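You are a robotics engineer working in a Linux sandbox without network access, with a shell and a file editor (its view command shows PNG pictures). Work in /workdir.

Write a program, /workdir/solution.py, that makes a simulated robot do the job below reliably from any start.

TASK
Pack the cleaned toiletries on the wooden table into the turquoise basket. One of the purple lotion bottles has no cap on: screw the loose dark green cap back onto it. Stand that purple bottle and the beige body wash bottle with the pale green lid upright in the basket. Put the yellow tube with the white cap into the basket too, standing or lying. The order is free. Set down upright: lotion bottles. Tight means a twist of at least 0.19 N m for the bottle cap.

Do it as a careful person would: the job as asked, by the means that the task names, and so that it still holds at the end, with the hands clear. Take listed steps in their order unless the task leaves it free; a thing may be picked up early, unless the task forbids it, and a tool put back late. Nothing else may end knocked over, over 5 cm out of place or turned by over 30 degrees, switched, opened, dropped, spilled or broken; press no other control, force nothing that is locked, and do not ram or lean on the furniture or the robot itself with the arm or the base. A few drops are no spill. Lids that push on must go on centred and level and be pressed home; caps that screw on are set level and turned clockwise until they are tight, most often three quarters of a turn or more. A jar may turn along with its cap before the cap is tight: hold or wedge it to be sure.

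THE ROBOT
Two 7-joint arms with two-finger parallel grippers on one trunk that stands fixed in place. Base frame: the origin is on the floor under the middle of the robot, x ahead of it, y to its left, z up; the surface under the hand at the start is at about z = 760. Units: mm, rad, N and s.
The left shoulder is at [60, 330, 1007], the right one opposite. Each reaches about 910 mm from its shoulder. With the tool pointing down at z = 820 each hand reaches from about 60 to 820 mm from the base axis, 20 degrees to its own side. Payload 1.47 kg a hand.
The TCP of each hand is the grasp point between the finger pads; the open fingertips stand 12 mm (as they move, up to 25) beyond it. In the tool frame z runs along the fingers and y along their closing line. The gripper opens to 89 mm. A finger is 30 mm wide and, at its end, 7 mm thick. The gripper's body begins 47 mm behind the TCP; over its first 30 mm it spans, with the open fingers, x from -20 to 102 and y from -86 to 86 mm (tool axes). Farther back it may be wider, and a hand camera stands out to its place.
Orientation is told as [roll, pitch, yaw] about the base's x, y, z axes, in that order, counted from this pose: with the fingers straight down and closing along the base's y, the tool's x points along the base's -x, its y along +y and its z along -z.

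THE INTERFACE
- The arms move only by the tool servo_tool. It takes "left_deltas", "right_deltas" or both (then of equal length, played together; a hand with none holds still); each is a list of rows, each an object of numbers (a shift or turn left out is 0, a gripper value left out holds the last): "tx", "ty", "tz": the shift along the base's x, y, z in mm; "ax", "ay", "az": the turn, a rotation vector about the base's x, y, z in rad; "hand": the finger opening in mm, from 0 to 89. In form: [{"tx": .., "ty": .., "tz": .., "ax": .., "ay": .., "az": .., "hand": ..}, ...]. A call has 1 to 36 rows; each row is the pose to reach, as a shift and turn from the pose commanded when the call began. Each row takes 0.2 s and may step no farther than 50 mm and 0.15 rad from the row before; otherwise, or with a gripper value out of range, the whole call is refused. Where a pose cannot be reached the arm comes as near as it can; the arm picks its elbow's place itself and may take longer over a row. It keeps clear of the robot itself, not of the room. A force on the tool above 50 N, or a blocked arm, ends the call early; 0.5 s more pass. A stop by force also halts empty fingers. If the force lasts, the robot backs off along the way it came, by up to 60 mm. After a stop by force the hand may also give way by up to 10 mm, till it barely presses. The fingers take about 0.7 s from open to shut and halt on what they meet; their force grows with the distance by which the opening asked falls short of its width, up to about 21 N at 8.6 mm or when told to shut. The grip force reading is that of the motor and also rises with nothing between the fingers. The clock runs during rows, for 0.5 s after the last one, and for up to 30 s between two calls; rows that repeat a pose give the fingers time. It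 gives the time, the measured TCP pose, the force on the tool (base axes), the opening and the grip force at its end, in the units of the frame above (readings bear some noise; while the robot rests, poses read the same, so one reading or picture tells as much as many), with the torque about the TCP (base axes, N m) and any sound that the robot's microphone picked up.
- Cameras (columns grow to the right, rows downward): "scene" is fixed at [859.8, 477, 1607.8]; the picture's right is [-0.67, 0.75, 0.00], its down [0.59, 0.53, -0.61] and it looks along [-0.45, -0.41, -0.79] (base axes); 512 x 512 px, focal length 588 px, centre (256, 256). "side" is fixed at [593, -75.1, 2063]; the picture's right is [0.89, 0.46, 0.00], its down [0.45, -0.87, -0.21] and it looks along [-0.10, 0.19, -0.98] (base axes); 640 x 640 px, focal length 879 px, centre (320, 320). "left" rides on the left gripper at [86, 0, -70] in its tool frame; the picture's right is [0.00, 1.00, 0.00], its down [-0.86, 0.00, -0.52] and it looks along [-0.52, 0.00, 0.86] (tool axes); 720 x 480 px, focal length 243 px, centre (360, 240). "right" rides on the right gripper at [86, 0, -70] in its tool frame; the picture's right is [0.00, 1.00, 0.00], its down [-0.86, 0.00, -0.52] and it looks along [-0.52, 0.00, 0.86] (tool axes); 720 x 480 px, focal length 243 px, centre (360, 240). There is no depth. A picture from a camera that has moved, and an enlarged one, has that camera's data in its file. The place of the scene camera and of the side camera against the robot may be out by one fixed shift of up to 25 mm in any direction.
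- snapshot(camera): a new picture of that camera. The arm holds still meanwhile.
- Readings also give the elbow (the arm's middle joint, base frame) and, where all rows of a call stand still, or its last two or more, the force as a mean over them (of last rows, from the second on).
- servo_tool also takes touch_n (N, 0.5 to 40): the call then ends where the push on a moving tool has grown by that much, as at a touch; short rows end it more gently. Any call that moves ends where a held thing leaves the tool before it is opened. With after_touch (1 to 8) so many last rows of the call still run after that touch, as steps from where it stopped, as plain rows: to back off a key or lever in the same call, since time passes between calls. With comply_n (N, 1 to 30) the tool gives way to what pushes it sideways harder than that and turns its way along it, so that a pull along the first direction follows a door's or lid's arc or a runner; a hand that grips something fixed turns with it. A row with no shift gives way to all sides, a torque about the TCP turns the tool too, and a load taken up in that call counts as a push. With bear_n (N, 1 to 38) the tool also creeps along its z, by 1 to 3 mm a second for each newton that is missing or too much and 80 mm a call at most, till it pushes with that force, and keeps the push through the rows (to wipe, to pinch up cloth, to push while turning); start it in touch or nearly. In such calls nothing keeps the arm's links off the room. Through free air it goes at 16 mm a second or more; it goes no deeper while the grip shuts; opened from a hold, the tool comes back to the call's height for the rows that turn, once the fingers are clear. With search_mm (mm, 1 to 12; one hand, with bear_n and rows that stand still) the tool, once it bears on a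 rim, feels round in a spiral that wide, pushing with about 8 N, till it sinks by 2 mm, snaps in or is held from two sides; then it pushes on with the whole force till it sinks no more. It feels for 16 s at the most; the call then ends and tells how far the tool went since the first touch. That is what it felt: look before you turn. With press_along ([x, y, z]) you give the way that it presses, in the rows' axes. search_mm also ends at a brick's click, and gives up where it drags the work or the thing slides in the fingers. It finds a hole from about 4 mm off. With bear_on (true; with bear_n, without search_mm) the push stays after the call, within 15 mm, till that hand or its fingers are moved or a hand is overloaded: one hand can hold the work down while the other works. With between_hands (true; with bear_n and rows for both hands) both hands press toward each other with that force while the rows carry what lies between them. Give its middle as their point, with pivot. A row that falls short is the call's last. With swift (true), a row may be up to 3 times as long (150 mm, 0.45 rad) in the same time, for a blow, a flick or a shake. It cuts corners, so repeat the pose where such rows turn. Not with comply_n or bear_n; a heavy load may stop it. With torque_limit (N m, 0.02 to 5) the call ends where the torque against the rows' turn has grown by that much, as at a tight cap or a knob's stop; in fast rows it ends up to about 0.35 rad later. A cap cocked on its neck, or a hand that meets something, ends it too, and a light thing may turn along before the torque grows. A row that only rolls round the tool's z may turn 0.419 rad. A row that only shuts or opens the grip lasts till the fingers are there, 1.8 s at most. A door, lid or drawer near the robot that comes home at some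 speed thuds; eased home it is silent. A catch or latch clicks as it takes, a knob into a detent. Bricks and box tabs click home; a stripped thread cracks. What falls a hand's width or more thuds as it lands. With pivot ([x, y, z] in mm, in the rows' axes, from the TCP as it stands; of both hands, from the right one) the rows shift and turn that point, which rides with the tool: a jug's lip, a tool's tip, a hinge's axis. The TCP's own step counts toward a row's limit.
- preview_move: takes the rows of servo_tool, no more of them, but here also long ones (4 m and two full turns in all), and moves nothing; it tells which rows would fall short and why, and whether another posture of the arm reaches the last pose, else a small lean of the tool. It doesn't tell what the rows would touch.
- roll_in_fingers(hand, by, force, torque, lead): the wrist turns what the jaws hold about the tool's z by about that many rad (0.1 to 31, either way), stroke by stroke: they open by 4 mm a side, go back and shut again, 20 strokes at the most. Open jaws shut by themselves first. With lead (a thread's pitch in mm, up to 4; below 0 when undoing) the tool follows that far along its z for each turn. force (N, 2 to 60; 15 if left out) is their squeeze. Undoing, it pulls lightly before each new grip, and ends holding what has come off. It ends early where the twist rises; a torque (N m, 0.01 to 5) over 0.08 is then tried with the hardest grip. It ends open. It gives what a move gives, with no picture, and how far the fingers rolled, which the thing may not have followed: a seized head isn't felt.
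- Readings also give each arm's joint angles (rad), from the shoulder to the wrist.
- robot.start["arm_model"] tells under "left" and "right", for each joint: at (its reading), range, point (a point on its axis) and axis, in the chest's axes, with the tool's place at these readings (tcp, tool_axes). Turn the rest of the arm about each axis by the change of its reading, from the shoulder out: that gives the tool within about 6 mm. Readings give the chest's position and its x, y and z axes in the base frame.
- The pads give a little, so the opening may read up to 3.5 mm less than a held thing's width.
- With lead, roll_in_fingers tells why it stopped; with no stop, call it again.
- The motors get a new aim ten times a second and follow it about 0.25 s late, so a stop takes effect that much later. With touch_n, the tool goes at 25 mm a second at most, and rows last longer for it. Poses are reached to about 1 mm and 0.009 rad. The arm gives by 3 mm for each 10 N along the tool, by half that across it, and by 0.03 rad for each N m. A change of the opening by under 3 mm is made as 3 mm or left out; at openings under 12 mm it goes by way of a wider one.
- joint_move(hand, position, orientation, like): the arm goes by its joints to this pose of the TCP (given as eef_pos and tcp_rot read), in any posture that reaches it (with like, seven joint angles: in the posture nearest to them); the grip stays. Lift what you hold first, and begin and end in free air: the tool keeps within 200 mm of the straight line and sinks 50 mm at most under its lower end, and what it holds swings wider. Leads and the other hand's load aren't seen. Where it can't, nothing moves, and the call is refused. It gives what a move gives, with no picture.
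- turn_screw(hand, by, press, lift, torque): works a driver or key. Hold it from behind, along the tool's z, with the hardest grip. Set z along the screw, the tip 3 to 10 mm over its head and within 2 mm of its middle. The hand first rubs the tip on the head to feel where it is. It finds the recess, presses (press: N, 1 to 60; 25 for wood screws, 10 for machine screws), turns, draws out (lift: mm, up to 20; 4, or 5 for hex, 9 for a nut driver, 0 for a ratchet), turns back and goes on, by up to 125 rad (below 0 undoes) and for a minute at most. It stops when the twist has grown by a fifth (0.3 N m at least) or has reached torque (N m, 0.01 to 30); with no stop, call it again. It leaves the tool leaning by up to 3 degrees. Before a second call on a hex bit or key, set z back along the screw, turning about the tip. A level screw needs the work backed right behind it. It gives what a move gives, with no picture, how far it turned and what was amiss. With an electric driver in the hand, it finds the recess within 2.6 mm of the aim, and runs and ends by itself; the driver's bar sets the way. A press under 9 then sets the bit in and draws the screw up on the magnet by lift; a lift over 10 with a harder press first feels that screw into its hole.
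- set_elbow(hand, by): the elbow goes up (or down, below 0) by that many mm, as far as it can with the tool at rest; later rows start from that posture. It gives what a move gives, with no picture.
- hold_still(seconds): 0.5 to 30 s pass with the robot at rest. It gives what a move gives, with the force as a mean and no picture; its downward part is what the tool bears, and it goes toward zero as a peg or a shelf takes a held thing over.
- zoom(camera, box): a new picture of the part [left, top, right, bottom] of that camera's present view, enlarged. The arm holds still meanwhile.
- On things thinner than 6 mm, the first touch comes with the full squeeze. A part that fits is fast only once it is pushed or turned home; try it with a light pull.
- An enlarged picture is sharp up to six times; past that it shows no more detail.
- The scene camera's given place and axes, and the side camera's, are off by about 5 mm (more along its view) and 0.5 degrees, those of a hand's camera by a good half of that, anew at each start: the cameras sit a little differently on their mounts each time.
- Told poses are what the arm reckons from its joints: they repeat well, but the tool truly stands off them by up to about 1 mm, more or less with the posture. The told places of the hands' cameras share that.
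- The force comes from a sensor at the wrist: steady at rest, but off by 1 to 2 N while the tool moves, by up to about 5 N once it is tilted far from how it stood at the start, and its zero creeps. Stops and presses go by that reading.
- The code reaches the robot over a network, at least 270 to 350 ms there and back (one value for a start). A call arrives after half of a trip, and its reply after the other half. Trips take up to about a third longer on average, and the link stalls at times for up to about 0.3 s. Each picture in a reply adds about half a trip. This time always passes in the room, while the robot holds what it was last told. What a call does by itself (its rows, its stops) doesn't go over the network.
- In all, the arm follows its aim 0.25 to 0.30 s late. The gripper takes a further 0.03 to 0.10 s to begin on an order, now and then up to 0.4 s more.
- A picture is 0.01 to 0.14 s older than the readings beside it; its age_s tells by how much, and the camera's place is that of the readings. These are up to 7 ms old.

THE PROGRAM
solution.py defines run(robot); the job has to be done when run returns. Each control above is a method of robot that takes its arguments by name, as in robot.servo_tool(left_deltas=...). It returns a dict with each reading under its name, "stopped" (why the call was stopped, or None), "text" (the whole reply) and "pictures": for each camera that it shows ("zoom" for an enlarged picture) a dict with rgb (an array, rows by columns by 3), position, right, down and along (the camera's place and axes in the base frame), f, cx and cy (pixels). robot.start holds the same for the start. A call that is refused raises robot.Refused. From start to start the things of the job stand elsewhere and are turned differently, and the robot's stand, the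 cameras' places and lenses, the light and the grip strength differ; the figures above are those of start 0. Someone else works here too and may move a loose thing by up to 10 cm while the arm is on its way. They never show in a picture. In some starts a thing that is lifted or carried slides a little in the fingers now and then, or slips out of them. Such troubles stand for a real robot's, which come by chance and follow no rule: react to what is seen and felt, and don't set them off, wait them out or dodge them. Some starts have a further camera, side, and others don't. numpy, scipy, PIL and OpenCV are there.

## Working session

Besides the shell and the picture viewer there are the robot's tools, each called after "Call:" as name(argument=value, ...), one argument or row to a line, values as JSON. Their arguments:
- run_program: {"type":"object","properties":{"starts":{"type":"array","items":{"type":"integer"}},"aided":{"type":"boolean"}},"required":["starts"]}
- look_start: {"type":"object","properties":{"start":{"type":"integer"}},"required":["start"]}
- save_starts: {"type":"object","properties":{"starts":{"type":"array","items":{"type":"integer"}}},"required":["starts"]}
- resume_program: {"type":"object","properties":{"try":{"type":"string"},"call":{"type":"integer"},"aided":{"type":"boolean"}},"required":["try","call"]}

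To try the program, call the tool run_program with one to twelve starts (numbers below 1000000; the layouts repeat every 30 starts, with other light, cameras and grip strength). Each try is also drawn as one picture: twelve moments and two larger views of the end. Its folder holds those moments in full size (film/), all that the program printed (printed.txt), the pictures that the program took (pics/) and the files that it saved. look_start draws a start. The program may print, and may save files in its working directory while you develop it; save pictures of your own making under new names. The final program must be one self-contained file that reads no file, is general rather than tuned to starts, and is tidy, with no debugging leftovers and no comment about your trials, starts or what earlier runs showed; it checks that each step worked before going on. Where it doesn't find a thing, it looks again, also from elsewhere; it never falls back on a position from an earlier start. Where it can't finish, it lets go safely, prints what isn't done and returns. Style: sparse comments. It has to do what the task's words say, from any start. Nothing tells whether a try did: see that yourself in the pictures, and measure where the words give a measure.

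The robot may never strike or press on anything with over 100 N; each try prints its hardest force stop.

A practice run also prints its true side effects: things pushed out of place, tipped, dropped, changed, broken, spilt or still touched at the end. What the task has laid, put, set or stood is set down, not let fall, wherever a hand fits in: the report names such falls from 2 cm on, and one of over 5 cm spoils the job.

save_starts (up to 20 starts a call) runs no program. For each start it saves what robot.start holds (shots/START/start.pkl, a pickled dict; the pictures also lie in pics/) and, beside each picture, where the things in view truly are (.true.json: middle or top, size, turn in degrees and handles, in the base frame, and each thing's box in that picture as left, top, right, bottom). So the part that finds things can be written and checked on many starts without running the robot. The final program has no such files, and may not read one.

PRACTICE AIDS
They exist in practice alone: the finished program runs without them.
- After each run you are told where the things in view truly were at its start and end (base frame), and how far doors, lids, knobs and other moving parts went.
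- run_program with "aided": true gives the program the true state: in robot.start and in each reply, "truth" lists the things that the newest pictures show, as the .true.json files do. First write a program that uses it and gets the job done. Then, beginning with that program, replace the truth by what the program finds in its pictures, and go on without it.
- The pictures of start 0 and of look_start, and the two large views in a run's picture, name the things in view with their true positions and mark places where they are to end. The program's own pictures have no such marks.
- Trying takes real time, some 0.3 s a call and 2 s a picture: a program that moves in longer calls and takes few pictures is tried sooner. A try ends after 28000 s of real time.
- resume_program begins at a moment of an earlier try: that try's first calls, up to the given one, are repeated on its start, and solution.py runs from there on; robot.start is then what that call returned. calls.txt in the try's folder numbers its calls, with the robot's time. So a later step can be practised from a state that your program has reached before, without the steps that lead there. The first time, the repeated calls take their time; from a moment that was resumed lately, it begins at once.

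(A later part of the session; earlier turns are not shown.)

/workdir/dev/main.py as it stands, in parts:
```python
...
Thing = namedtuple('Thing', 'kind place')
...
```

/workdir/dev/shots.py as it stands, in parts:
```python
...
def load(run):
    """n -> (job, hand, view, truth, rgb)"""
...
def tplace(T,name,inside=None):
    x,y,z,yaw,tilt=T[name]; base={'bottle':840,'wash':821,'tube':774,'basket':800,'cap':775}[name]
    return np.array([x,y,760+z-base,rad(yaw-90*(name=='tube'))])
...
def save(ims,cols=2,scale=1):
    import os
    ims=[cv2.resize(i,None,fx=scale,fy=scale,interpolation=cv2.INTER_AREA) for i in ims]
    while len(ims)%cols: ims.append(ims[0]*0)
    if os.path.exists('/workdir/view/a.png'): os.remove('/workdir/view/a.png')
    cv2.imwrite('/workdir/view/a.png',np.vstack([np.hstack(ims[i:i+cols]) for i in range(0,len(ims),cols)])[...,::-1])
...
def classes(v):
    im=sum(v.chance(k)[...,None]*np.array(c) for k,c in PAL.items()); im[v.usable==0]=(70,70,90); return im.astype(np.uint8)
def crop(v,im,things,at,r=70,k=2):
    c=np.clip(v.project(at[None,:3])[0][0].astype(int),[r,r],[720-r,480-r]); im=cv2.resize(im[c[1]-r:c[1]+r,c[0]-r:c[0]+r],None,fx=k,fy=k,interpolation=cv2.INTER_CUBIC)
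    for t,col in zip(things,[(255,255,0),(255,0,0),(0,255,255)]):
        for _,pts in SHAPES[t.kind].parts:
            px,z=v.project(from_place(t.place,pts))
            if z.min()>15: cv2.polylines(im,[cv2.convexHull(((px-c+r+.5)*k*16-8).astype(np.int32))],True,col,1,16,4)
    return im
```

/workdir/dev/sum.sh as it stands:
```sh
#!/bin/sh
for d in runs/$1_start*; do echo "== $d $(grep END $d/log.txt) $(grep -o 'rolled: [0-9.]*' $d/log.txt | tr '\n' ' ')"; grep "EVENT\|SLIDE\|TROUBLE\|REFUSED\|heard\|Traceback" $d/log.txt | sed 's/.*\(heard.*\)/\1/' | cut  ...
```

Call:
run_program(
  starts=[28,66,67,68,70,72,76,78,80,81],
  aided=true,
)

```text
start 28: the program ran to its end; ended at 279 s after 107 calls; force stops 0; side effects: none; picture: runs/018_start28/film.png
truly, at the start (base frame, mm): slim lotion bottle middle [555.0, 23.0, 840.0], turned -24.0 degrees; basket top [749.0, 165.0, 764.0], turned 69.0 degrees; body wash bottle middle [651.0, -36.0, 821.0], turned -166.0 degrees; sun lotion tube middle [671.0, -160.0, 774.0], turned -83.0 degrees; plastic basket middle [749.0, 165.0, 800.0], turned 69.0 degrees; bottle cap middle [490.0, -150.0, 775.0], turned -90.0 degrees; body wash bottle lid middle [651.0, -36.0, 889.0], turned to -0.0 degrees (shut 0.0, open 150.0); tube cap middle [609.0, -166.0, 780.0], turned -83.0 degrees
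truly, at the end (base frame, mm): slim lotion bottle middle [742.0, 230.0, 843.0], turned 54.0 degrees; basket top [749.0, 165.0, 764.0], turned 69.0 degrees; body wash bottle middle [742.0, 96.0, 824.0], turned -175.0 degrees; sun lotion tube middle [769.0, 183.0, 777.0], turned -50.0 degrees; plastic basket middle [749.0, 165.0, 800.0], turned 69.0 degrees; wipes pack flap middle [527.0, -403.0, 797.0], turned to -0.0 degrees (shut 0.0, open 176.0); wet wipe middle [528.0, -408.0, 783.0], its own corners [[608.0, -342.0, 783.0], [430.0, -372.0, 783.0], [437.0, -409.0, 784.0], [614.0, -379.0, 784.0]], 66% lying open; wipes pack middle [527.0, -403.0, 778.0], turned -170.0 degrees
truly, parts that move: body wash bottle lid turns from 0 (shut) to 150 (open) degrees: -0 at the start, -0 to -0 on the way, -0 at the end; wipes pack flap turns from 0 (shut) to 176 (open) degrees: -0 at the start, -0 to -0 on the way, -0 at the end; shampoo bottle lid turns from 0 (shut) to 150 (open) degrees: -0 at the start, -0 to -0 on the way, -0 at the end
All is packed, and the cap is tight.

start 66: the program ran to its end; ended at 655 s after 271 calls; force stops 0; side effects: none; picture: runs/018_start66/film.png
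truly, at the start (base frame, mm): slim lotion bottle middle [571.0, -206.0, 840.0], turned -29.0 degrees; basket top [769.0, 337.0, 764.0], turned 138.0 degrees; body wash bottle middle [332.0, 246.0, 821.0], turned 4.0 degrees; sun lotion tube middle [893.0, -184.0, 774.0], turned 109.0 degrees; plastic basket middle [769.0, 337.0, 800.0], turned 138.0 degrees; body wash bottle lid middle [332.0, 246.0, 889.0], turned to -0.0 degrees (shut 0.0, open 150.0); bottle cap middle [490.0, -100.0, 775.0], turned -90.0 degrees; wipes pack flap middle [527.0, -353.0, 797.0], turned to -0.0 degrees (shut 0.0, open 176.0)
truly, at the end (base frame, mm): slim lotion bottle middle [793.0, 274.0, 843.0], turned -29.0 degrees; basket top [769.0, 337.0, 764.0], turned 138.0 degrees; body wash bottle middle [742.0, 402.0, 824.0], turned 150.0 degrees; sun lotion tube middle [770.0, 336.0, 777.0], turned 77.0 degrees; plastic basket middle [769.0, 337.0, 800.0], turned 138.0 degrees; wipes pack flap middle [527.0, -353.0, 797.0], turned to -0.0 degrees (shut 0.0, open 176.0); wet wipe middle [528.0, -358.0, 783.0], its own corners [[608.0, -292.0, 783.0], [430.0, -322.0, 783.0], [437.0, -359.0, 784.0], [614.0, -329.0, 784.0]], 66% lying open; wipes pack middle [527.0, -354.0, 778.0], turned -170.0 degrees
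truly, parts that move: body wash bottle lid turns from 0 (shut) to 150 (open) degrees: -0 at the start, -0 to -0 on the way, -0 at the end; wipes pack flap turns from 0 (shut) to 176 (open) degrees: -0 at the start, -0 to -0 on the way, -0 at the end; shampoo bottle lid turns from 0 (shut) to 150 (open) degrees: -0 at the start, -0 to -0 on the way, -0 at the end; soap pump slides from 0 (shut) to 13 (open) mm: -0 at the start, -0 to -0 on the way, -0 at the end
Looking again: the left hand did not get round the wash
Looking again: the wash keeps moving
Looking again: the wash keeps moving
Looking again: the bottle could not be carried all the way
All is packed, and the cap is tight.

start 67: the program ran to its end; ended at 378 s after 156 calls; force stops 0; side effects: none; picture: runs/018_start67/film.png
truly, at the start (base frame, mm): slim lotion bottle middle [680.0, 136.0, 840.0], turned 164.0 degrees; basket top [807.0, 378.0, 764.0], turned 94.0 degrees; body wash bottle middle [384.0, -56.0, 821.0], turned -175.0 degrees; sun lotion tube middle [746.0, -189.0, 774.0], turned 8.0 degrees; plastic basket middle [807.0, 378.0, 800.0], turned 94.0 degrees; body wash bottle lid middle [384.0, -56.0, 889.0], turned to -0.0 degrees (shut 0.0, open 150.0); bottle cap middle [540.0, -100.0, 775.0], turned -90.0 degrees
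truly, at the end (base frame, mm): slim lotion bottle middle [784.0, 443.0, 843.0], turned -148.0 degrees; basket top [808.0, 378.0, 764.0], turned 94.0 degrees; body wash bottle middle [828.0, 312.0, 824.0], turned 19.0 degrees; sun lotion tube middle [815.0, 389.0, 777.0], turned -39.0 degrees; plastic basket middle [808.0, 378.0, 800.0], turned 94.0 degrees; wipes pack flap middle [577.0, -353.0, 797.0], turned to -0.0 degrees (shut 0.0, open 176.0); wet wipe middle [578.0, -358.0, 783.0], its own corners [[658.0, -292.0, 783.0], [480.0, -322.0, 783.0], [487.0, -359.0, 784.0], [664.0, -329.0, 784.0]], 66% lying open; wipes pack middle [577.0, -354.0, 778.0], turned -170.0 degrees
truly, parts that move: body wash bottle lid turns from 0 (shut) to 150 (open) degrees: -0 at the start, -0 to -0 on the way, -0 at the end; wipes pack flap turns from 0 (shut) to 176 (open) degrees: -0 at the start, -0 to -0 on the way, -0 at the end; shampoo bottle lid turns from 0 (shut) to 150 (open) degrees: -0 at the start, -0 to -0 on the way, -0 at the end; soap pump slides from 0 (shut) to 13 (open) mm: -0 at the start, -0 to -0 on the way, -0 at the end; spray bottle trigger turns from 0 (shut) to 20 (open) degrees: -0 at the start, -0 to -0 on the way, -0 at the end
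All is packed, and the cap is tight.

start 68: the program ran to its end; ended at 336 s after 131 calls; force stops 0; side effects: none; picture: runs/018_start68/film.png
truly, at the start (base frame, mm): slim lotion bottle middle [710.0, 147.0, 840.0], turned 135.0 degrees; basket top [733.0, 362.0, 764.0], turned 1.0 degrees; body wash bottle middle [444.0, 218.0, 821.0], turned -111.0 degrees; sun lotion tube middle [633.0, 95.0, 774.0], turned 164.0 degrees; plastic basket middle [733.0, 362.0, 800.0], turned 1.0 degrees; body wash bottle lid middle [444.0, 218.0, 889.0], turned to -0.0 degrees (shut 0.0, open 150.0); bottle cap middle [540.0, -100.0, 775.0], turned -90.0 degrees; tube cap middle [649.0, 155.0, 780.0], turned 164.0 degrees
truly, at the end (base frame, mm): slim lotion bottle middle [784.0, 329.0, 843.0], turned -168.0 degrees; basket top [734.0, 362.0, 764.0], turned 1.0 degrees; body wash bottle middle [673.0, 391.0, 824.0], turned 16.0 degrees; sun lotion tube middle [723.0, 356.0, 777.0], turned 120.0 degrees; plastic basket middle [734.0, 362.0, 800.0], turned 1.0 degrees; wipes pack flap middle [577.0, -353.0, 797.0], turned to -0.0 degrees (shut 0.0, open 176.0); body wash bottle lid middle [673.0, 391.0, 892.0], turned to -0.0 degrees (shut 0.0, open 150.0); wet wipe middle [578.0, -358.0, 783.0], its own corners [[658.0, -292.0, 783.0], [480.0, -322.0, 783.0], [487.0, -359.0, 784.0], [664.0, -329.0, 784.0]], 66% lying open; wipes pack middle [577.0, -354.0, 778.0], turned -170.0 degrees
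truly, parts that move: body wash bottle lid turns from 0 (shut) to 150 (open) degrees: -0 at the start, -0 to -0 on the way, -0 at the end; wipes pack flap turns from 0 (shut) to 176 (open) degrees: -0 at the start, -0 to -0 on the way, -0 at the end; shampoo bottle lid turns from 0 (shut) to 150 (open) degrees: -0 at the start, -0 to -0 on the way, -0 at the end; soap pump slides from 0 (shut) to 13 (open) mm: -0 at the start, -0 to -0 on the way, -0 at the end
All is packed, and the cap is tight.

start 70: the program ran to its end; ended at 349 s after 135 calls; force stops 0; side effects: none; picture: runs/018_start70/film.png
truly, at the start (base frame, mm): slim lotion bottle middle [621.0, 0.0, 840.0], turned -153.0 degrees; basket top [665.0, 310.0, 764.0], turned 43.0 degrees; body wash bottle middle [668.0, -129.0, 821.0], turned -16.0 degrees; sun lotion tube middle [789.0, 62.0, 774.0], turned -110.0 degrees; plastic basket middle [665.0, 310.0, 800.0], turned 43.0 degrees; body wash bottle lid middle [668.0, -129.0, 889.0], turned to -0.0 degrees (shut 0.0, open 150.0); bottle cap middle [540.0, -150.0, 775.0], turned -90.0 degrees
truly, at the end (base frame, mm): slim lotion bottle middle [676.0, 396.0, 843.0], turned 32.0 degrees; basket top [647.0, 332.0, 764.0], turned 35.0 degrees; body wash bottle middle [610.0, 273.0, 824.0], turned 22.0 degrees; sun lotion tube middle [673.0, 336.0, 777.0], turned -84.0 degrees; plastic basket middle [647.0, 332.0, 800.0], turned 35.0 degrees; body wash bottle lid middle [610.0, 273.0, 892.0], turned to -0.0 degrees (shut 0.0, open 150.0); bottle cap middle [676.0, 396.0, 923.0], turned 20.0 degrees; wipes pack flap middle [577.0, -403.0, 797.0], turned to -0.0 degrees (shut 0.0, open 176.0); wet wipe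 middle [578.0, -408.0, 783.0], its own corners [[658.0, -342.0, 783.0], [480.0, -372.0, 783.0], [487.0, -409.0, 784.0], [664.0, -379.0, 784.0]], 66% lying open; wipes pack middle [577.0, -403.0, 778.0], turned -170.0 degrees
truly, parts that move: body wash bottle lid turns from 0 (shut) to 150 (open) degrees: -0 at the start, -0 to -0 on the way, -0 at the end; wipes pack flap turns from 0 (shut) to 176 (open) degrees: -0 at the start, -0 to -0 on the way, -0 at the end; shampoo bottle lid turns from 0 (shut) to 150 (open) degrees: -0 at the start, -0 to -0 on the way, -0 at the end; soap pump slides from 0 (shut) to 13 (open) mm: -0 at the start, -0 to -0 on the way, -0 at the end
All is packed, and the cap is tight.

start 72: the program ran to its end; ended at 405 s after 167 calls; force stops 0; side effects: none; picture: runs/018_start72/film.png
truly, at the start (base frame, mm): slim lotion bottle middle [724.0, -116.0, 840.0], turned -123.0 degrees; basket top [727.0, 190.0, 764.0], turned -155.0 degrees; body wash bottle middle [468.0, -97.0, 821.0], turned -17.0 degrees; sun lotion tube middle [873.0, -136.0, 774.0], turned 99.0 degrees; plastic basket middle [727.0, 190.0, 800.0], turned -155.0 degrees; body wash bottle lid middle [468.0, -97.0, 889.0], turned to -0.0 degrees (shut 0.0, open 150.0); bottle cap middle [590.0, -200.0, 775.0], turned -90.0 degrees; wipes pack flap middle [627.0, -453.0, 797.0], turned to -0.0 degrees (shut 0.0, open 176.0)
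truly, at the end (base frame, mm): slim lotion bottle middle [685.0, 138.0, 843.0], turned 8.0 degrees; basket top [727.0, 190.0, 764.0], turned -155.0 degrees; body wash bottle middle [766.0, 248.0, 824.0], turned 25.0 degrees; sun lotion tube middle [727.0, 190.0, 777.0], turned 85.0 degrees; plastic basket middle [727.0, 190.0, 800.0], turned -155.0 degrees; wipes pack flap middle [627.0, -453.0, 797.0], turned to -0.0 degrees (shut 0.0, open 176.0)
truly, parts that move: body wash bottle lid turns from 0 (shut) to 150 (open) degrees: -0 at the start, -0 to -0 on the way, -0 at the end; wipes pack flap turns from 0 (shut) to 176 (open) degrees: -0 at the start, -0 to -0 on the way, -0 at the end; shampoo bottle lid turns from 0 (shut) to 150 (open) degrees: -0 at the start, -0 to -0 on the way, -0 at the end
All is packed, and the cap is tight.

start 76: the program ran to its end; ended at 363 s after 152 calls; force stops 0; side effects: none; picture: runs/018_start76/film.png
truly, at the start (base frame, mm): slim lotion bottle middle [713.0, -148.0, 840.0], turned -63.0 degrees; basket top [823.0, 109.0, 764.0], turned -12.0 degrees; body wash bottle middle [414.0, 153.0, 821.0], turned 99.0 degrees; sun lotion tube middle [904.0, -249.0, 774.0], turned 110.0 degrees; plastic basket middle [823.0, 109.0, 800.0], turned -12.0 degrees; body wash bottle lid middle [414.0, 153.0, 889.0], turned to -0.0 degrees (shut 0.0, open 150.0); bottle cap middle [540.0, -200.0, 775.0], turned -90.0 degrees; wipes pack flap middle [577.0, -453.0, 797.0], turned to -0.0 degrees (shut 0.0, open 176.0); wet wipe middle [578.0, -458.0, 783.0], its own corners [[658.0, -392.0, 783.0], [480.0, -422.0, 783.0], [487.0, -459.0, 784.0], [664.0, -429.0, 784.0]], 66% lying open; wipes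 pack middle [577.0, -454.0, 778.0], turned -170.0 degrees
truly, at the end (base frame, mm): slim lotion bottle middle [884.0, 128.0, 843.0], turned -12.0 degrees; basket top [823.0, 109.0, 764.0], turned -12.0 degrees; body wash bottle middle [752.0, 86.0, 824.0], turned 140.0 degrees; sun lotion tube middle [821.0, 89.0, 777.0], turned -131.0 degrees; plastic basket middle [823.0, 109.0, 800.0], turned -12.0 degrees; wipes pack flap middle [577.0, -453.0, 797.0], turned to -0.0 degrees (shut 0.0, open 176.0); wet wipe middle [578.0, -458.0, 783.0], its own corners [[658.0, -392.0, 783.0], [480.0, -422.0, 783.0], [487.0, -459.0, 784.0], [664.0, -429.0, 784.0]], 66% lying open; wipes pack middle [577.0, -454.0, 778.0], turned -170.0 degrees
truly, parts that move: body wash bottle lid turns from 0 (shut) to 150 (open) degrees: -0 at the start, -0 to -0 on the way, -0 at the end; wipes pack flap turns from 0 (shut) to 176 (open) degrees: -0 at the start, -0 to -0 on the way, -0 at the end; shampoo bottle lid turns from 0 (shut) to 150 (open) degrees: -0 at the start, -0 to -0 on the way, -0 at the end
All is packed, and the cap is tight.

start 78: the program ran to its end; ended at 383 s after 149 calls; force stops 0; side effects: none; picture: runs/018_start78/film.png
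truly, at the start (base frame, mm): slim lotion bottle middle [762.0, -71.0, 840.0], turned 100.0 degrees; basket top [826.0, 261.0, 764.0], turned -79.0 degrees; body wash bottle middle [574.0, 161.0, 821.0], turned 27.0 degrees; sun lotion tube middle [659.0, -215.0, 774.0], turned -48.0 degrees; plastic basket middle [826.0, 261.0, 800.0], turned -79.0 degrees; body wash bottle lid middle [574.0, 161.0, 889.0], turned to -0.0 degrees (shut 0.0, open 150.0); wipes pack flap middle [577.0, -403.0, 797.0], turned to -0.0 degrees (shut 0.0, open 176.0); wet wipe middle [578.0, -408.0, 783.0], its own corners [[658.0, -342.0, 783.0], [480.0, -372.0, 783.0], [487.0, -409.0, 784.0], [664.0, -379.0, 784.0]], 66% lying open; wipes pack middle [577.0, -403.0, 778.0], turned -170.0 degrees
truly, at the end (base frame, mm): slim lotion bottle middle [820.0, 199.0, 843.0], turned 148.0 degrees; basket top [826.0, 261.0, 764.0], turned -79.0 degrees; body wash bottle middle [832.0, 328.0, 824.0], turned -16.0 degrees; sun lotion tube middle [833.0, 259.0, 777.0], turned -124.0 degrees; plastic basket middle [826.0, 261.0, 800.0], turned -79.0 degrees; wipes pack flap middle [577.0, -403.0, 797.0], turned to -0.0 degrees (shut 0.0, open 176.0); wet wipe middle [578.0, -408.0, 783.0], its own corners [[658.0, -342.0, 783.0], [480.0, -372.0, 783.0], [487.0, -409.0, 784.0], [664.0, -379.0, 784.0]], 66% lying open; wipes pack middle [577.0, -403.0, 778.0], turned -170.0 degrees
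truly, parts that move: body wash bottle lid turns from 0 (shut) to 150 (open) degrees: -0 at the start, -0 to -0 on the way, -0 at the end; wipes pack flap turns from 0 (shut) to 176 (open) degrees: -0 at the start, -0 to -0 on the way, -0 at the end; shampoo bottle lid turns from 0 (shut) to 150 (open) degrees: -0 at the start, -0 to -0 on the way, -0 at the end; soap pump slides from 0 (shut) to 13 (open) mm: -0 at the start, -0 to -0 on the way, -0 at the end; spray bottle trigger turns from 0 (shut) to 20 (open) degrees: -0 at the start, -0 to -0 on the way, -0 at the end
All is packed, and the cap is tight.

start 80: the program ran to its end; ended at 370 s after 151 calls; force stops 0; side effects: none; picture: runs/018_start80/film.png
truly, at the start (base frame, mm): slim lotion bottle middle [695.0, -152.0, 840.0], turned -59.0 degrees; basket top [665.0, 190.0, 764.0], turned 103.0 degrees; body wash bottle middle [385.0, -126.0, 821.0], turned 93.0 degrees; sun lotion tube middle [796.0, -33.0, 774.0], turned -58.0 degrees; plastic basket middle [665.0, 190.0, 800.0], turned 103.0 degrees; body wash bottle lid middle [385.0, -126.0, 889.0], turned to -0.0 degrees (shut 0.0, open 150.0)
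truly, at the end (base frame, mm): slim lotion bottle middle [638.0, 189.0, 843.0], turned 72.0 degrees; basket top [665.0, 190.0, 764.0], turned 104.0 degrees; body wash bottle middle [669.0, 256.0, 824.0], turned 163.0 degrees; sun lotion tube middle [681.0, 160.0, 777.0], turned -30.0 degrees; plastic basket middle [665.0, 190.0, 800.0], turned 104.0 degrees; wipes pack flap middle [577.0, -453.0, 797.0], turned to -0.0 degrees (shut 0.0, open 176.0); bottle cap middle [638.0, 189.0, 923.0], turned 74.0 degrees; wet wipe middle [578.0, -458.0, 783.0], its own corners [[658.0, -392.0, 783.0], [480.0, -422.0, 783.0], [487.0, -459.0, 784.0], [664.0, -429.0, 784.0]], 66% lying open; wipes pack middle [577.0, -454.0, 778.0], turned -170.0 degrees; body wash bottle lid middle [669.0, 256.0, 892.0], turned to -0.0 degrees (shut 0.0, open 150.0)
truly, parts that move: body wash bottle lid turns from 0 (shut) to 150 (open) degrees: -0 at the start, -0 to -0 on the way, -0 at the end; wipes pack flap turns from 0 (shut) to 176 (open) degrees: -0 at the start, -0 to -0 on the way, -0 at the end; shampoo bottle lid turns from 0 (shut) to 150 (open) degrees: -0 at the start, -0 to -0 on the way, -0 at the end; soap pump slides from 0 (shut) to 13 (open) mm: -0 at the start, -0 to -0 on the way, -0 at the end
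Looking again: the wash is not where it was
All is packed, and the cap is tight.

start 81: the program ran to its end; ended at 324 s after 130 calls; force stops 0; side effects: none; picture: runs/018_start81/film.png
truly, at the start (base frame, mm): slim lotion bottle middle [804.0, -78.0, 840.0], turned 52.0 degrees; basket top [621.0, 376.0, 764.0], turned 20.0 degrees; body wash bottle middle [579.0, 188.0, 821.0], turned -131.0 degrees; sun lotion tube middle [706.0, 105.0, 774.0], turned -18.0 degrees; plastic basket middle [621.0, 376.0, 800.0], turned 20.0 degrees; body wash bottle lid middle [579.0, 188.0, 889.0], turned to -0.0 degrees (shut 0.0, open 150.0); wipes pack flap middle [527.0, -353.0, 797.0], turned to -0.0 degrees (shut 0.0, open 176.0); wet wipe middle [528.0, -358.0, 783.0], its own corners [[608.0, -292.0, 783.0], [430.0, -322.0, 783.0], [437.0, -359.0, 784.0], [614.0, -329.0, 784.0]], 66% lying open; wipes pack middle [527.0, -354.0, 778.0], turned -170.0 degrees
truly, at the end (base frame, mm): slim lotion bottle middle [666.0, 423.0, 843.0], turned -178.0 degrees; basket top [621.0, 376.0, 764.0], turned 20.0 degrees; body wash bottle middle [574.0, 325.0, 824.0], turned -172.0 degrees; sun lotion tube middle [620.0, 376.0, 777.0], turned 81.0 degrees; plastic basket middle [621.0, 376.0, 800.0], turned 20.0 degrees; body wash bottle lid middle [574.0, 325.0, 892.0], turned to -0.0 degrees (shut 0.0, open 150.0); wipes pack flap middle [527.0, -353.0, 797.0], turned to -0.0 degrees (shut 0.0, open 176.0); bottle cap middle [666.0, 423.0, 923.0], turned -24.0 degrees; wet wipe middle [528.0, -358.0, 783.0], its own corners [[608.0, -292.0, 783.0], [430.0, -322.0, 783.0], [437.0, -359.0, 784.0], [614.0, -329.0, 784.0]], 66% lying open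; wipes pack middle [527.0, -354.0, 778.0], turned -170.0 degrees
truly, parts that move: body wash bottle lid turns from 0 (shut) to 150 (open) degrees: -0 at the start, -0 to -0 on the way, -0 at the end; wipes pack flap turns from 0 (shut) to 176 (open) degrees: -0 at the start, -0 to -0 on the way, -0 at the end; shampoo bottle lid turns from 0 (shut) to 150 (open) degrees: -0 at the start, -0 to -0 on the way, -0 at the end; soap pump slides from 0 (shut) to 13 (open) mm: -0 at the start, -0 to -0 on the way, -0 at the end
All is packed, and the cap is tight.
```

```bash
cd /workdir && dev/sum.sh 018; echo; awk '/transfer wash/{f=1} f{print; n++} n>75{exit}' runs/018_start66/log.txt | grep -v "^ *T " | cut -c1-175 | sed 's/ M \[[^]]*\]//' | head -60
```

```text
== runs/018_start28 END {'t': 278.9, 'n': 107, 'faked': 1} cpu 18 rolled: 6.126 
 EVENT fake cap [-48.1 -84.3 0. 0.1]; EVENT fake basket [85.1 -3.7 0. -0. ]; SLIDE wash [-1.2 -0.5 2.8 -1. ];
== runs/018_start66 END {'t': 655.2, 'n': 271, 'faked': 1} cpu 61 rolled: 6.161 
 EVENT fake cap [-37.4 -70. 0. 0.1]; EVENT fake bottle [38. 1.7 0. 0. ];!!! TROUBLE the left hand did not get round the wash;!!! TROUBLE the wash keeps moving;!!! TROUBLE the wash keeps moving;!!! TROUBLE the bottle could not be carried all the way;
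== runs/018_start67 END {'t': 377.6, 'n': 156, 'faked': 1} cpu 24 rolled: 5.812 
 EVENT fake tube [-6.5 80.3 0. 0.1]; EVENT fake cap [ 19.8 -31.5 0. 0.2];
== runs/018_start68 END {'t': 335.4, 'n': 131, 'faked': 1} cpu 21 rolled: 5.969 
 EVENT fake cap [-34.9 7.3 0. 0.2]; EVENT fake tube [-56.6 -8.6 0. 0.3]; SLIDE wash [ 2.5 -0.9 0.9 0. ]; SLIDE bottle [-3.4 -0. 0.5 1. ];
== runs/018_start70 END {'t': 348.4, 'n': 135, 'faked': 1} cpu 21 rolled: 5.986 
 EVENT fake basket [-46.9 51.2 0. -0.2]; EVENT fake cap [-32.4 -26.3 0. 0.4]; EVENT basket moved by -19 22; SLIDE bottle [ 2.7 -0.9 -0.2 0. ];
== runs/018_start72 END {'t': 404.6, 'n': 167, 'faked': 1} cpu 27 rolled: 5.986 
 EVENT fake wash [ 62.1 -67.1 0. 0.3]; EVENT fake tube [-15.1 31.1 0. -0.1];
== runs/018_start76 END {'t': 362.9, 'n': 152, 'faked': 1} cpu 22 rolled: 5.411 
 EVENT fake wash [29.9 -2.7 0. 0.1]; EVENT fake tube [-83.1 -1.5 0. 0.4];
== runs/018_start78 END {'t': 383.3, 'n': 149, 'faked': 1} cpu 23 rolled: 5.986 
 EVENT fake tube [ 7.9 81.5 0. 0.3]; EVENT fake wash [52.8 27.8 0. -0.2];
== runs/018_start80 END {'t': 369.9, 'n': 151, 'faked': 1} cpu 31 rolled: 5.411 
 EVENT fake wash [ -3.2 -90. 0. 0.2]; EVENT fake cap [ -1.3 -92.8 0. 0.1];!!! TROUBLE the wash is not where it was; SLIDE cap [ 3. 0.6 -0.1 0. ];
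== runs/018_start81 END {'t': 323.5, 'n': 130, 'faked': 1} cpu 20 rolled: 5.986 
 EVENT fake tube [-52.6 55.4 0. 0. ]; EVENT fake wash [-45.8 -86.1 0. 0.2];

  > transfer wash l c0/5 x2 z111 h180 t15 o65 ->(744,400,153) lift148 [0.1s]
77 174s servo l  (753.7 334.1 1049.0 -12 12) o65.2 F [0.3, 0.2, 0.3]  
78 177s joint l  (326.4 247.0 1047.1 22 15) o65.2 F [0.1, 0.1, 0.3]  
  > observe #79  wash(329 248 -157) e(-3.3 1.5 19) [0.1s]
80 180s servo l  (327.5 246.4 965.1 23 15) o65.2 F [0.1, 0.3, 0.3]  
  > observe #81 MOVED basket(768 338 138) e(-0.9 0.8 -0) open(540 60 -163) e(1.0 1.0 1) wash(313 254 116) e(-19.3 7.5 -68) tube(769 337 -12) e(-0.9 0.8 1) cap(490 -99 0) e(0.4
82 182s servo l  (326.8 246.6 1047.6 23 15) o65.2 F [0.4, 0.4, -0.1]  
  > transfer wash l c1/6 x4 z112 h180 t30 o65 ->(744,400,153) lift148 [0.1s]
83 186s joint l  (310.8 257.6 1048.8 -64 30) o65.2 F [0.5, 0.4, 0.5]  
  > observe #84  wash(313 254 116) e(-19.3 7.5 -68) [0.1s]
85 188s servo l  (311.1 256.3 954.6 -64 30) o65.2 F [0.6, 0.6, 0.5]  
  > observe #86  wash(313 254 116) e(-19.3 7.5 -68) [0.1s]
87 192s servo l {'touch_n': 4} (311.0 257.3 917.5 -64 30) o65.2 F [0.1, 0.1, 0.4] TOUCH 
  > observe #88  wash(313 254 116) e(-18.3 8.5 -67) [0.1s]
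!!! TROUBLE the left hand did not get round the wash
89 195s servo l  (310.6 257.3 1049.0 -64 30) o65.2 F [0.4, 0.2, 0.2]  
90 197s joint l  (330.9 399.7 1129.1 -35 55) o65.2 F [0.5, 1.0, 0.7]  
91 200s servo l  (329.8 399.8 1129.8 -35 55) o88.8 F [0.3, 0.8, 0.6]  
92 201s servo r  (330.5 -400.2 1129.9 35 55) o88.8 F [0.3, 0.5, 0.2]  
93 205s joint l  (719.3 170.6 1074.8 -12 38) o88.8 F [0.1, 0.5, 0.4]  
95 209s joint l  (479.8 129.8 1080.5 80 -0) o88.8 F [0.2, 0.0, 0.1]  
97 214s joint l  (330.3 399.8 1129.8 -35 55) o88.8 F [0.4, 0.7, 0.6]  
99 218s joint r  (720.9 -169.8 1074.8 12 38) o88.8 F [0.5, 0.7, 0.2]  
101 222s joint r  (479.9 -130.7 1080.2 -80 -0) o88.8 F [0.6, 0.3, 0.4]  
103 227s joint r  (330.4 -400.4 1130.2 35 55) o88.8 F [0.2, 0.7, 0.2]  
  > survey basket(770 337 138) e(0.6 -0.2 0) open(538 59 21) e(-0.6 -0.2 5) wash(327 247 -150) e(-3.7 1.8 27) tube(771 336 -11) e(1.2 -0.5 2) cap(490 -100 0) e(0.1 0.3 -0) off
  > transfer wash l c1/5 x2 z111 h180 t15 o65 ->(745,399,153) lift148 [0.1s]
105 238s servo l  (330.4 399.9 1129.9 -35 55) o64.8 F [0.3, 0.9, 0.5]  
106 242s joint l  (325.4 246.0 1047.5 30 15) o64.8 F [0.0, 0.4, 0.0]  
  > observe #107 MOVED basket(770 337 138) e(0.6 -0.2 0) open(538 59 21) e(-0.6 -0.2 5) wash(318 243 171) e(-12.7 -2.2 -12) tube(771 336 -11) e(1.2 -0.5 2) cap(490 -100 0) e(0
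  > transfer wash l c0/5 x2 z111 h180 t15 o65 ->(794,274,168) lift148 [0.1s]
108 245s joint l  (316.2 242.9 1047.5 -9 15) o64.8 F [0.4, 0.1, 0.2]  
  > observe #109  wash(318 243 171) e(-12.7 -2.2 -12) [0.1s]
110 248s servo l  (316.3 243.1 964.7 -9 15) o64.8 F [0.2, 0.1, 0.3]  
  > observe #111 MOVED basket(770 337 138) e(0.6 -0.2 0) open(538 59 21) e(-0.6 -0.2 5) wash(314 247 -164) e(-16.7 1.8 13) tube(771 336 -11) e(1.2 -0.5 2) cap(490 -100 0) e(0.
112 250s servo l  (316.4 243.6 1047.6 -9 15) o64.8 F [0.3, 0.2, 0.4]  
  > transfer wash l c0/5 x2 z111 h180 t15 o65 ->(745,399,153) lift148 [0.1s]
113 252s joint l  (312.7 246.3 1047.2 16 15) o64.8 F [0.1, -0.1, 0.0]  
  > observe #114  wash(314 248 171) e(-16.7 2.8 -12) [0.1s]
115 255s servo l  (312.0 247.9 965.7 -8 15) o64.8 F [0.4, 0.2, 0.0]  
  > observe #116 MOVED basket(770 337 138) e(0.6 -0.2 0) open(538 59 21) e(-0.6 -0.2 5) wash(309 248 -158) e(-21.7 2.8 19) tube(771 336 -11) e(1.2 -0.5 2) cap(490 -100 0) e(0.
117 258s servo l  (311.6 247.9 1046.9 -9 15) o64.8 F [0.2, 0.3, 0.0]  
  > transfer wash l c0/5 x2 z111 h180 t15 o65 ->(745,399,153) lift148 [0.1s]
118 260s joint l  (307.9 246.7 1047.1 22 15) o64.8 F [0.4, 0.3, -0.2]  
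  > observe #119 MOVED basket(770 337 138) e(0.6 -0.2 0) open(538 59 21) e(-0.6 -0.2 5) wash(323 244 174) e(-7.7 -1.2 -9) tube(771 336 -11) e(1.2 -0.5 2) cap(490 -100 0) e(0.1
  > transfer wash l c0/5 x2 z111 h180 t15 o65 ->(745,399,153) lift148 [0.1s]
!!! TROUBLE the wash keeps moving
120 264s joint l  (329.6 399.8 1129.6 -35 55) o64.8 F [0.4, 0.6, 0.6]  
121 266s servo l  (329.8 399.5 1129.4 -35 55) o88.8 F [0.7, 0.7, 0.6]  
122 269s joint l  (720.1 170.9 1074.9 -12 38) o88.8 F [0.6, 0.5, 0.1]  
124 274s joint l  (480.4 130.0 1080.1 80 0) o88.8 F [0.4, 0.2, 0.0]  
126 279s joint l  (330.0 400.5 1129.8 -35 55) o88.8 F [0.7, 0.8, 0.2]  
128 283s joint r  (720.7 -170.3 1074.9 12 38) o88.8 F [-0.2, 0.6, 0.6]  
130 286s joint r  (479.8 -130.0 1079.8 -80 -0) o88.8 F [0.1, 0.5, 0.4]  
132 292s joint r  (330.0 -400.5 1129.5 35 55) o88.8 F [0.1, 0.4, 0.5]  
  > survey basket(769 337 -42) e(0.2 -0.2 -0) open(538 59 -157) e(-0.9 -0.2 7) wash(328 247 30) e(-3.4 2.1 27) tube(771 336 -13) e(0.7 0.0 0) cap(490 -100 0) e(-0.2 0.0 -0) of
  > transfer wash l c1/6 x-2 z111 h0 t15 o65 ->(745,399,-27) lift148 [0.1s]
134 301s servo l  (330.1 400.1 1129.6 -35 55) o64.8 F [0.6, 0.6, 0.3]  
135 305s joint l  (326.1 245.9 1047.1 30 15) o64.8 F [0.2, 0.3, -0.1]  
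  > observe #136 MOVED basket(769 337 -42) e(0.2 -0.2 -0) open(538 59 -157) e(-0.9 -0.2 7) wash(318 246 -20) e(-13.4 1.1 -23) tube(771 336 -13) e(0.7 0.0 0) cap(490 -100 0) e(
```

```bash
cd /workdir/dev && cat > t66.py <<'E'
from shots import *
S=load('018_start66'); ims=[]
ks=[k for k in S if k<15]; print(ks)
for n in [6,8,12,14,79,81]:
    if n not in S: continue
    j,h,v,T,rgb=S[n]; tp=tplace(S[79][3],'wash'); at=tp+[0,0,70,0]
    r=130 if n>20 else 65
    ims+=[crop(v,rgb,[Thing('wash',tp)],at,r,260//r*1 if r==130 else 4)[:520,:520],crop(v,classes(v),[],at,r,2 if r==130 else 4)[:520,:520]]
save(ims,4,0.72)
E
python t66.py; awk '/transfer wash/{f=1} f{print}' ../runs/018_start66/log.txt | grep -B14 -A12 "could not be carried" | grep -v "^ *T " | cut -c1-260 | sed 's/ M \[[^]]*\]//'
```

```text
[4, 6, 8, 10, 12, 14]
184 417s joint r  (533.4 57.7 1048.8 22 45) o64.8 F [0.3, 0.7, 0.8]  
  > observe #185  open(538 59 -160) e(-0.6 0.0 4) [0.1s]
186 419s servo r  (533.5 56.2 977.4 20 45) o64.8 F [0.0, 0.6, 0.2]  
  > observe #187  open(539 59 -164) e(0.4 0.0 0) [0.1s]
188 425s servo r {'touch_n': 4} (533.6 57.3 871.4 16 45) o64.8 F [-0.1, 0.6, 0.4]  
  > observe #189  open(539 59 -164) e(0.4 0.0 0) [0.1s]
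190 428s servo r  (533.3 57.4 871.5 16 45) o36.8 F [-0.1, 0.5, 2.7]  
191 429s servo r  (533.4 56.6 902.6 16 45) o36.8 F [-0.1, 0.7, -0.9]  
192 432s servo r  (550.8 43.6 903.2 62 45) o36.8 F [-0.3, 1.1, -0.7]  
193 435s servo r  (566.4 28.9 903.5 100 45) o36.8 F [-0.1, 0.5, -0.8]  
194 436s servo r  (566.8 28.7 903.7 100 45) o36.8 F [0.0, 0.4, -0.7]  ['right hand out of reach, approached as far as the arm can: row 1 (row 1: the arm is stretched; short by 3.0 mm and 0.07 rad)']
!!! TROUBLE the bottle could not be carried all the way
195 438s servo r {'touch_n': 4} (566.8 28.7 903.7 100 45) o36.8 F [-0.1, 0.5, -0.7]  
196 443s servo r {'touch_n': 2.5} (567.4 28.8 871.3 100 45) o36.8 F [0.0, 0.7, 0.8] TOUCH 
197 445s servo r  (566.3 28.1 870.5 100 45) o48.4 F [-0.2, 0.6, 0.5]  
198 447s servo r  (565.2 27.5 930.2 100 45) o48.4 F [-0.2, 0.5, 0.4]  ['right hand out of reach, approached as far as the arm can: row 4 (row 4: the arm is stretched; short by 20.0 mm and 0.0 rad)']
199 449s servo l  (330.3 400.2 1130.3 -35 55) o88.8 F [0.2, 0.9, 0.4]  
200 454s joint r  (329.5 -400.3 1129.6 35 55) o48.4 F [-0.1, 0.6, 0.4]  
201 455s servo r  (329.8 -400.4 1129.6 35 55) o88.4 F [-0.2, 0.7, 0.5]  
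202 458s joint l  (720.9 169.7 1075.1 -12 38) o88.8 F [0.3, 0.5, -0.1]  
204 462s joint l  (480.0 129.7 1080.8 80 -0) o88.8 F [0.2, 0.1, -0.2]  
206 467s joint l  (329.8 400.6 1130.4 -35 55) o88.8 F [0.7, 0.9, 0.4]  
208 471s joint r  (719.5 -170.5 1076.1 12 38) o88.4 F [0.1, 0.7, 0.5]  
```

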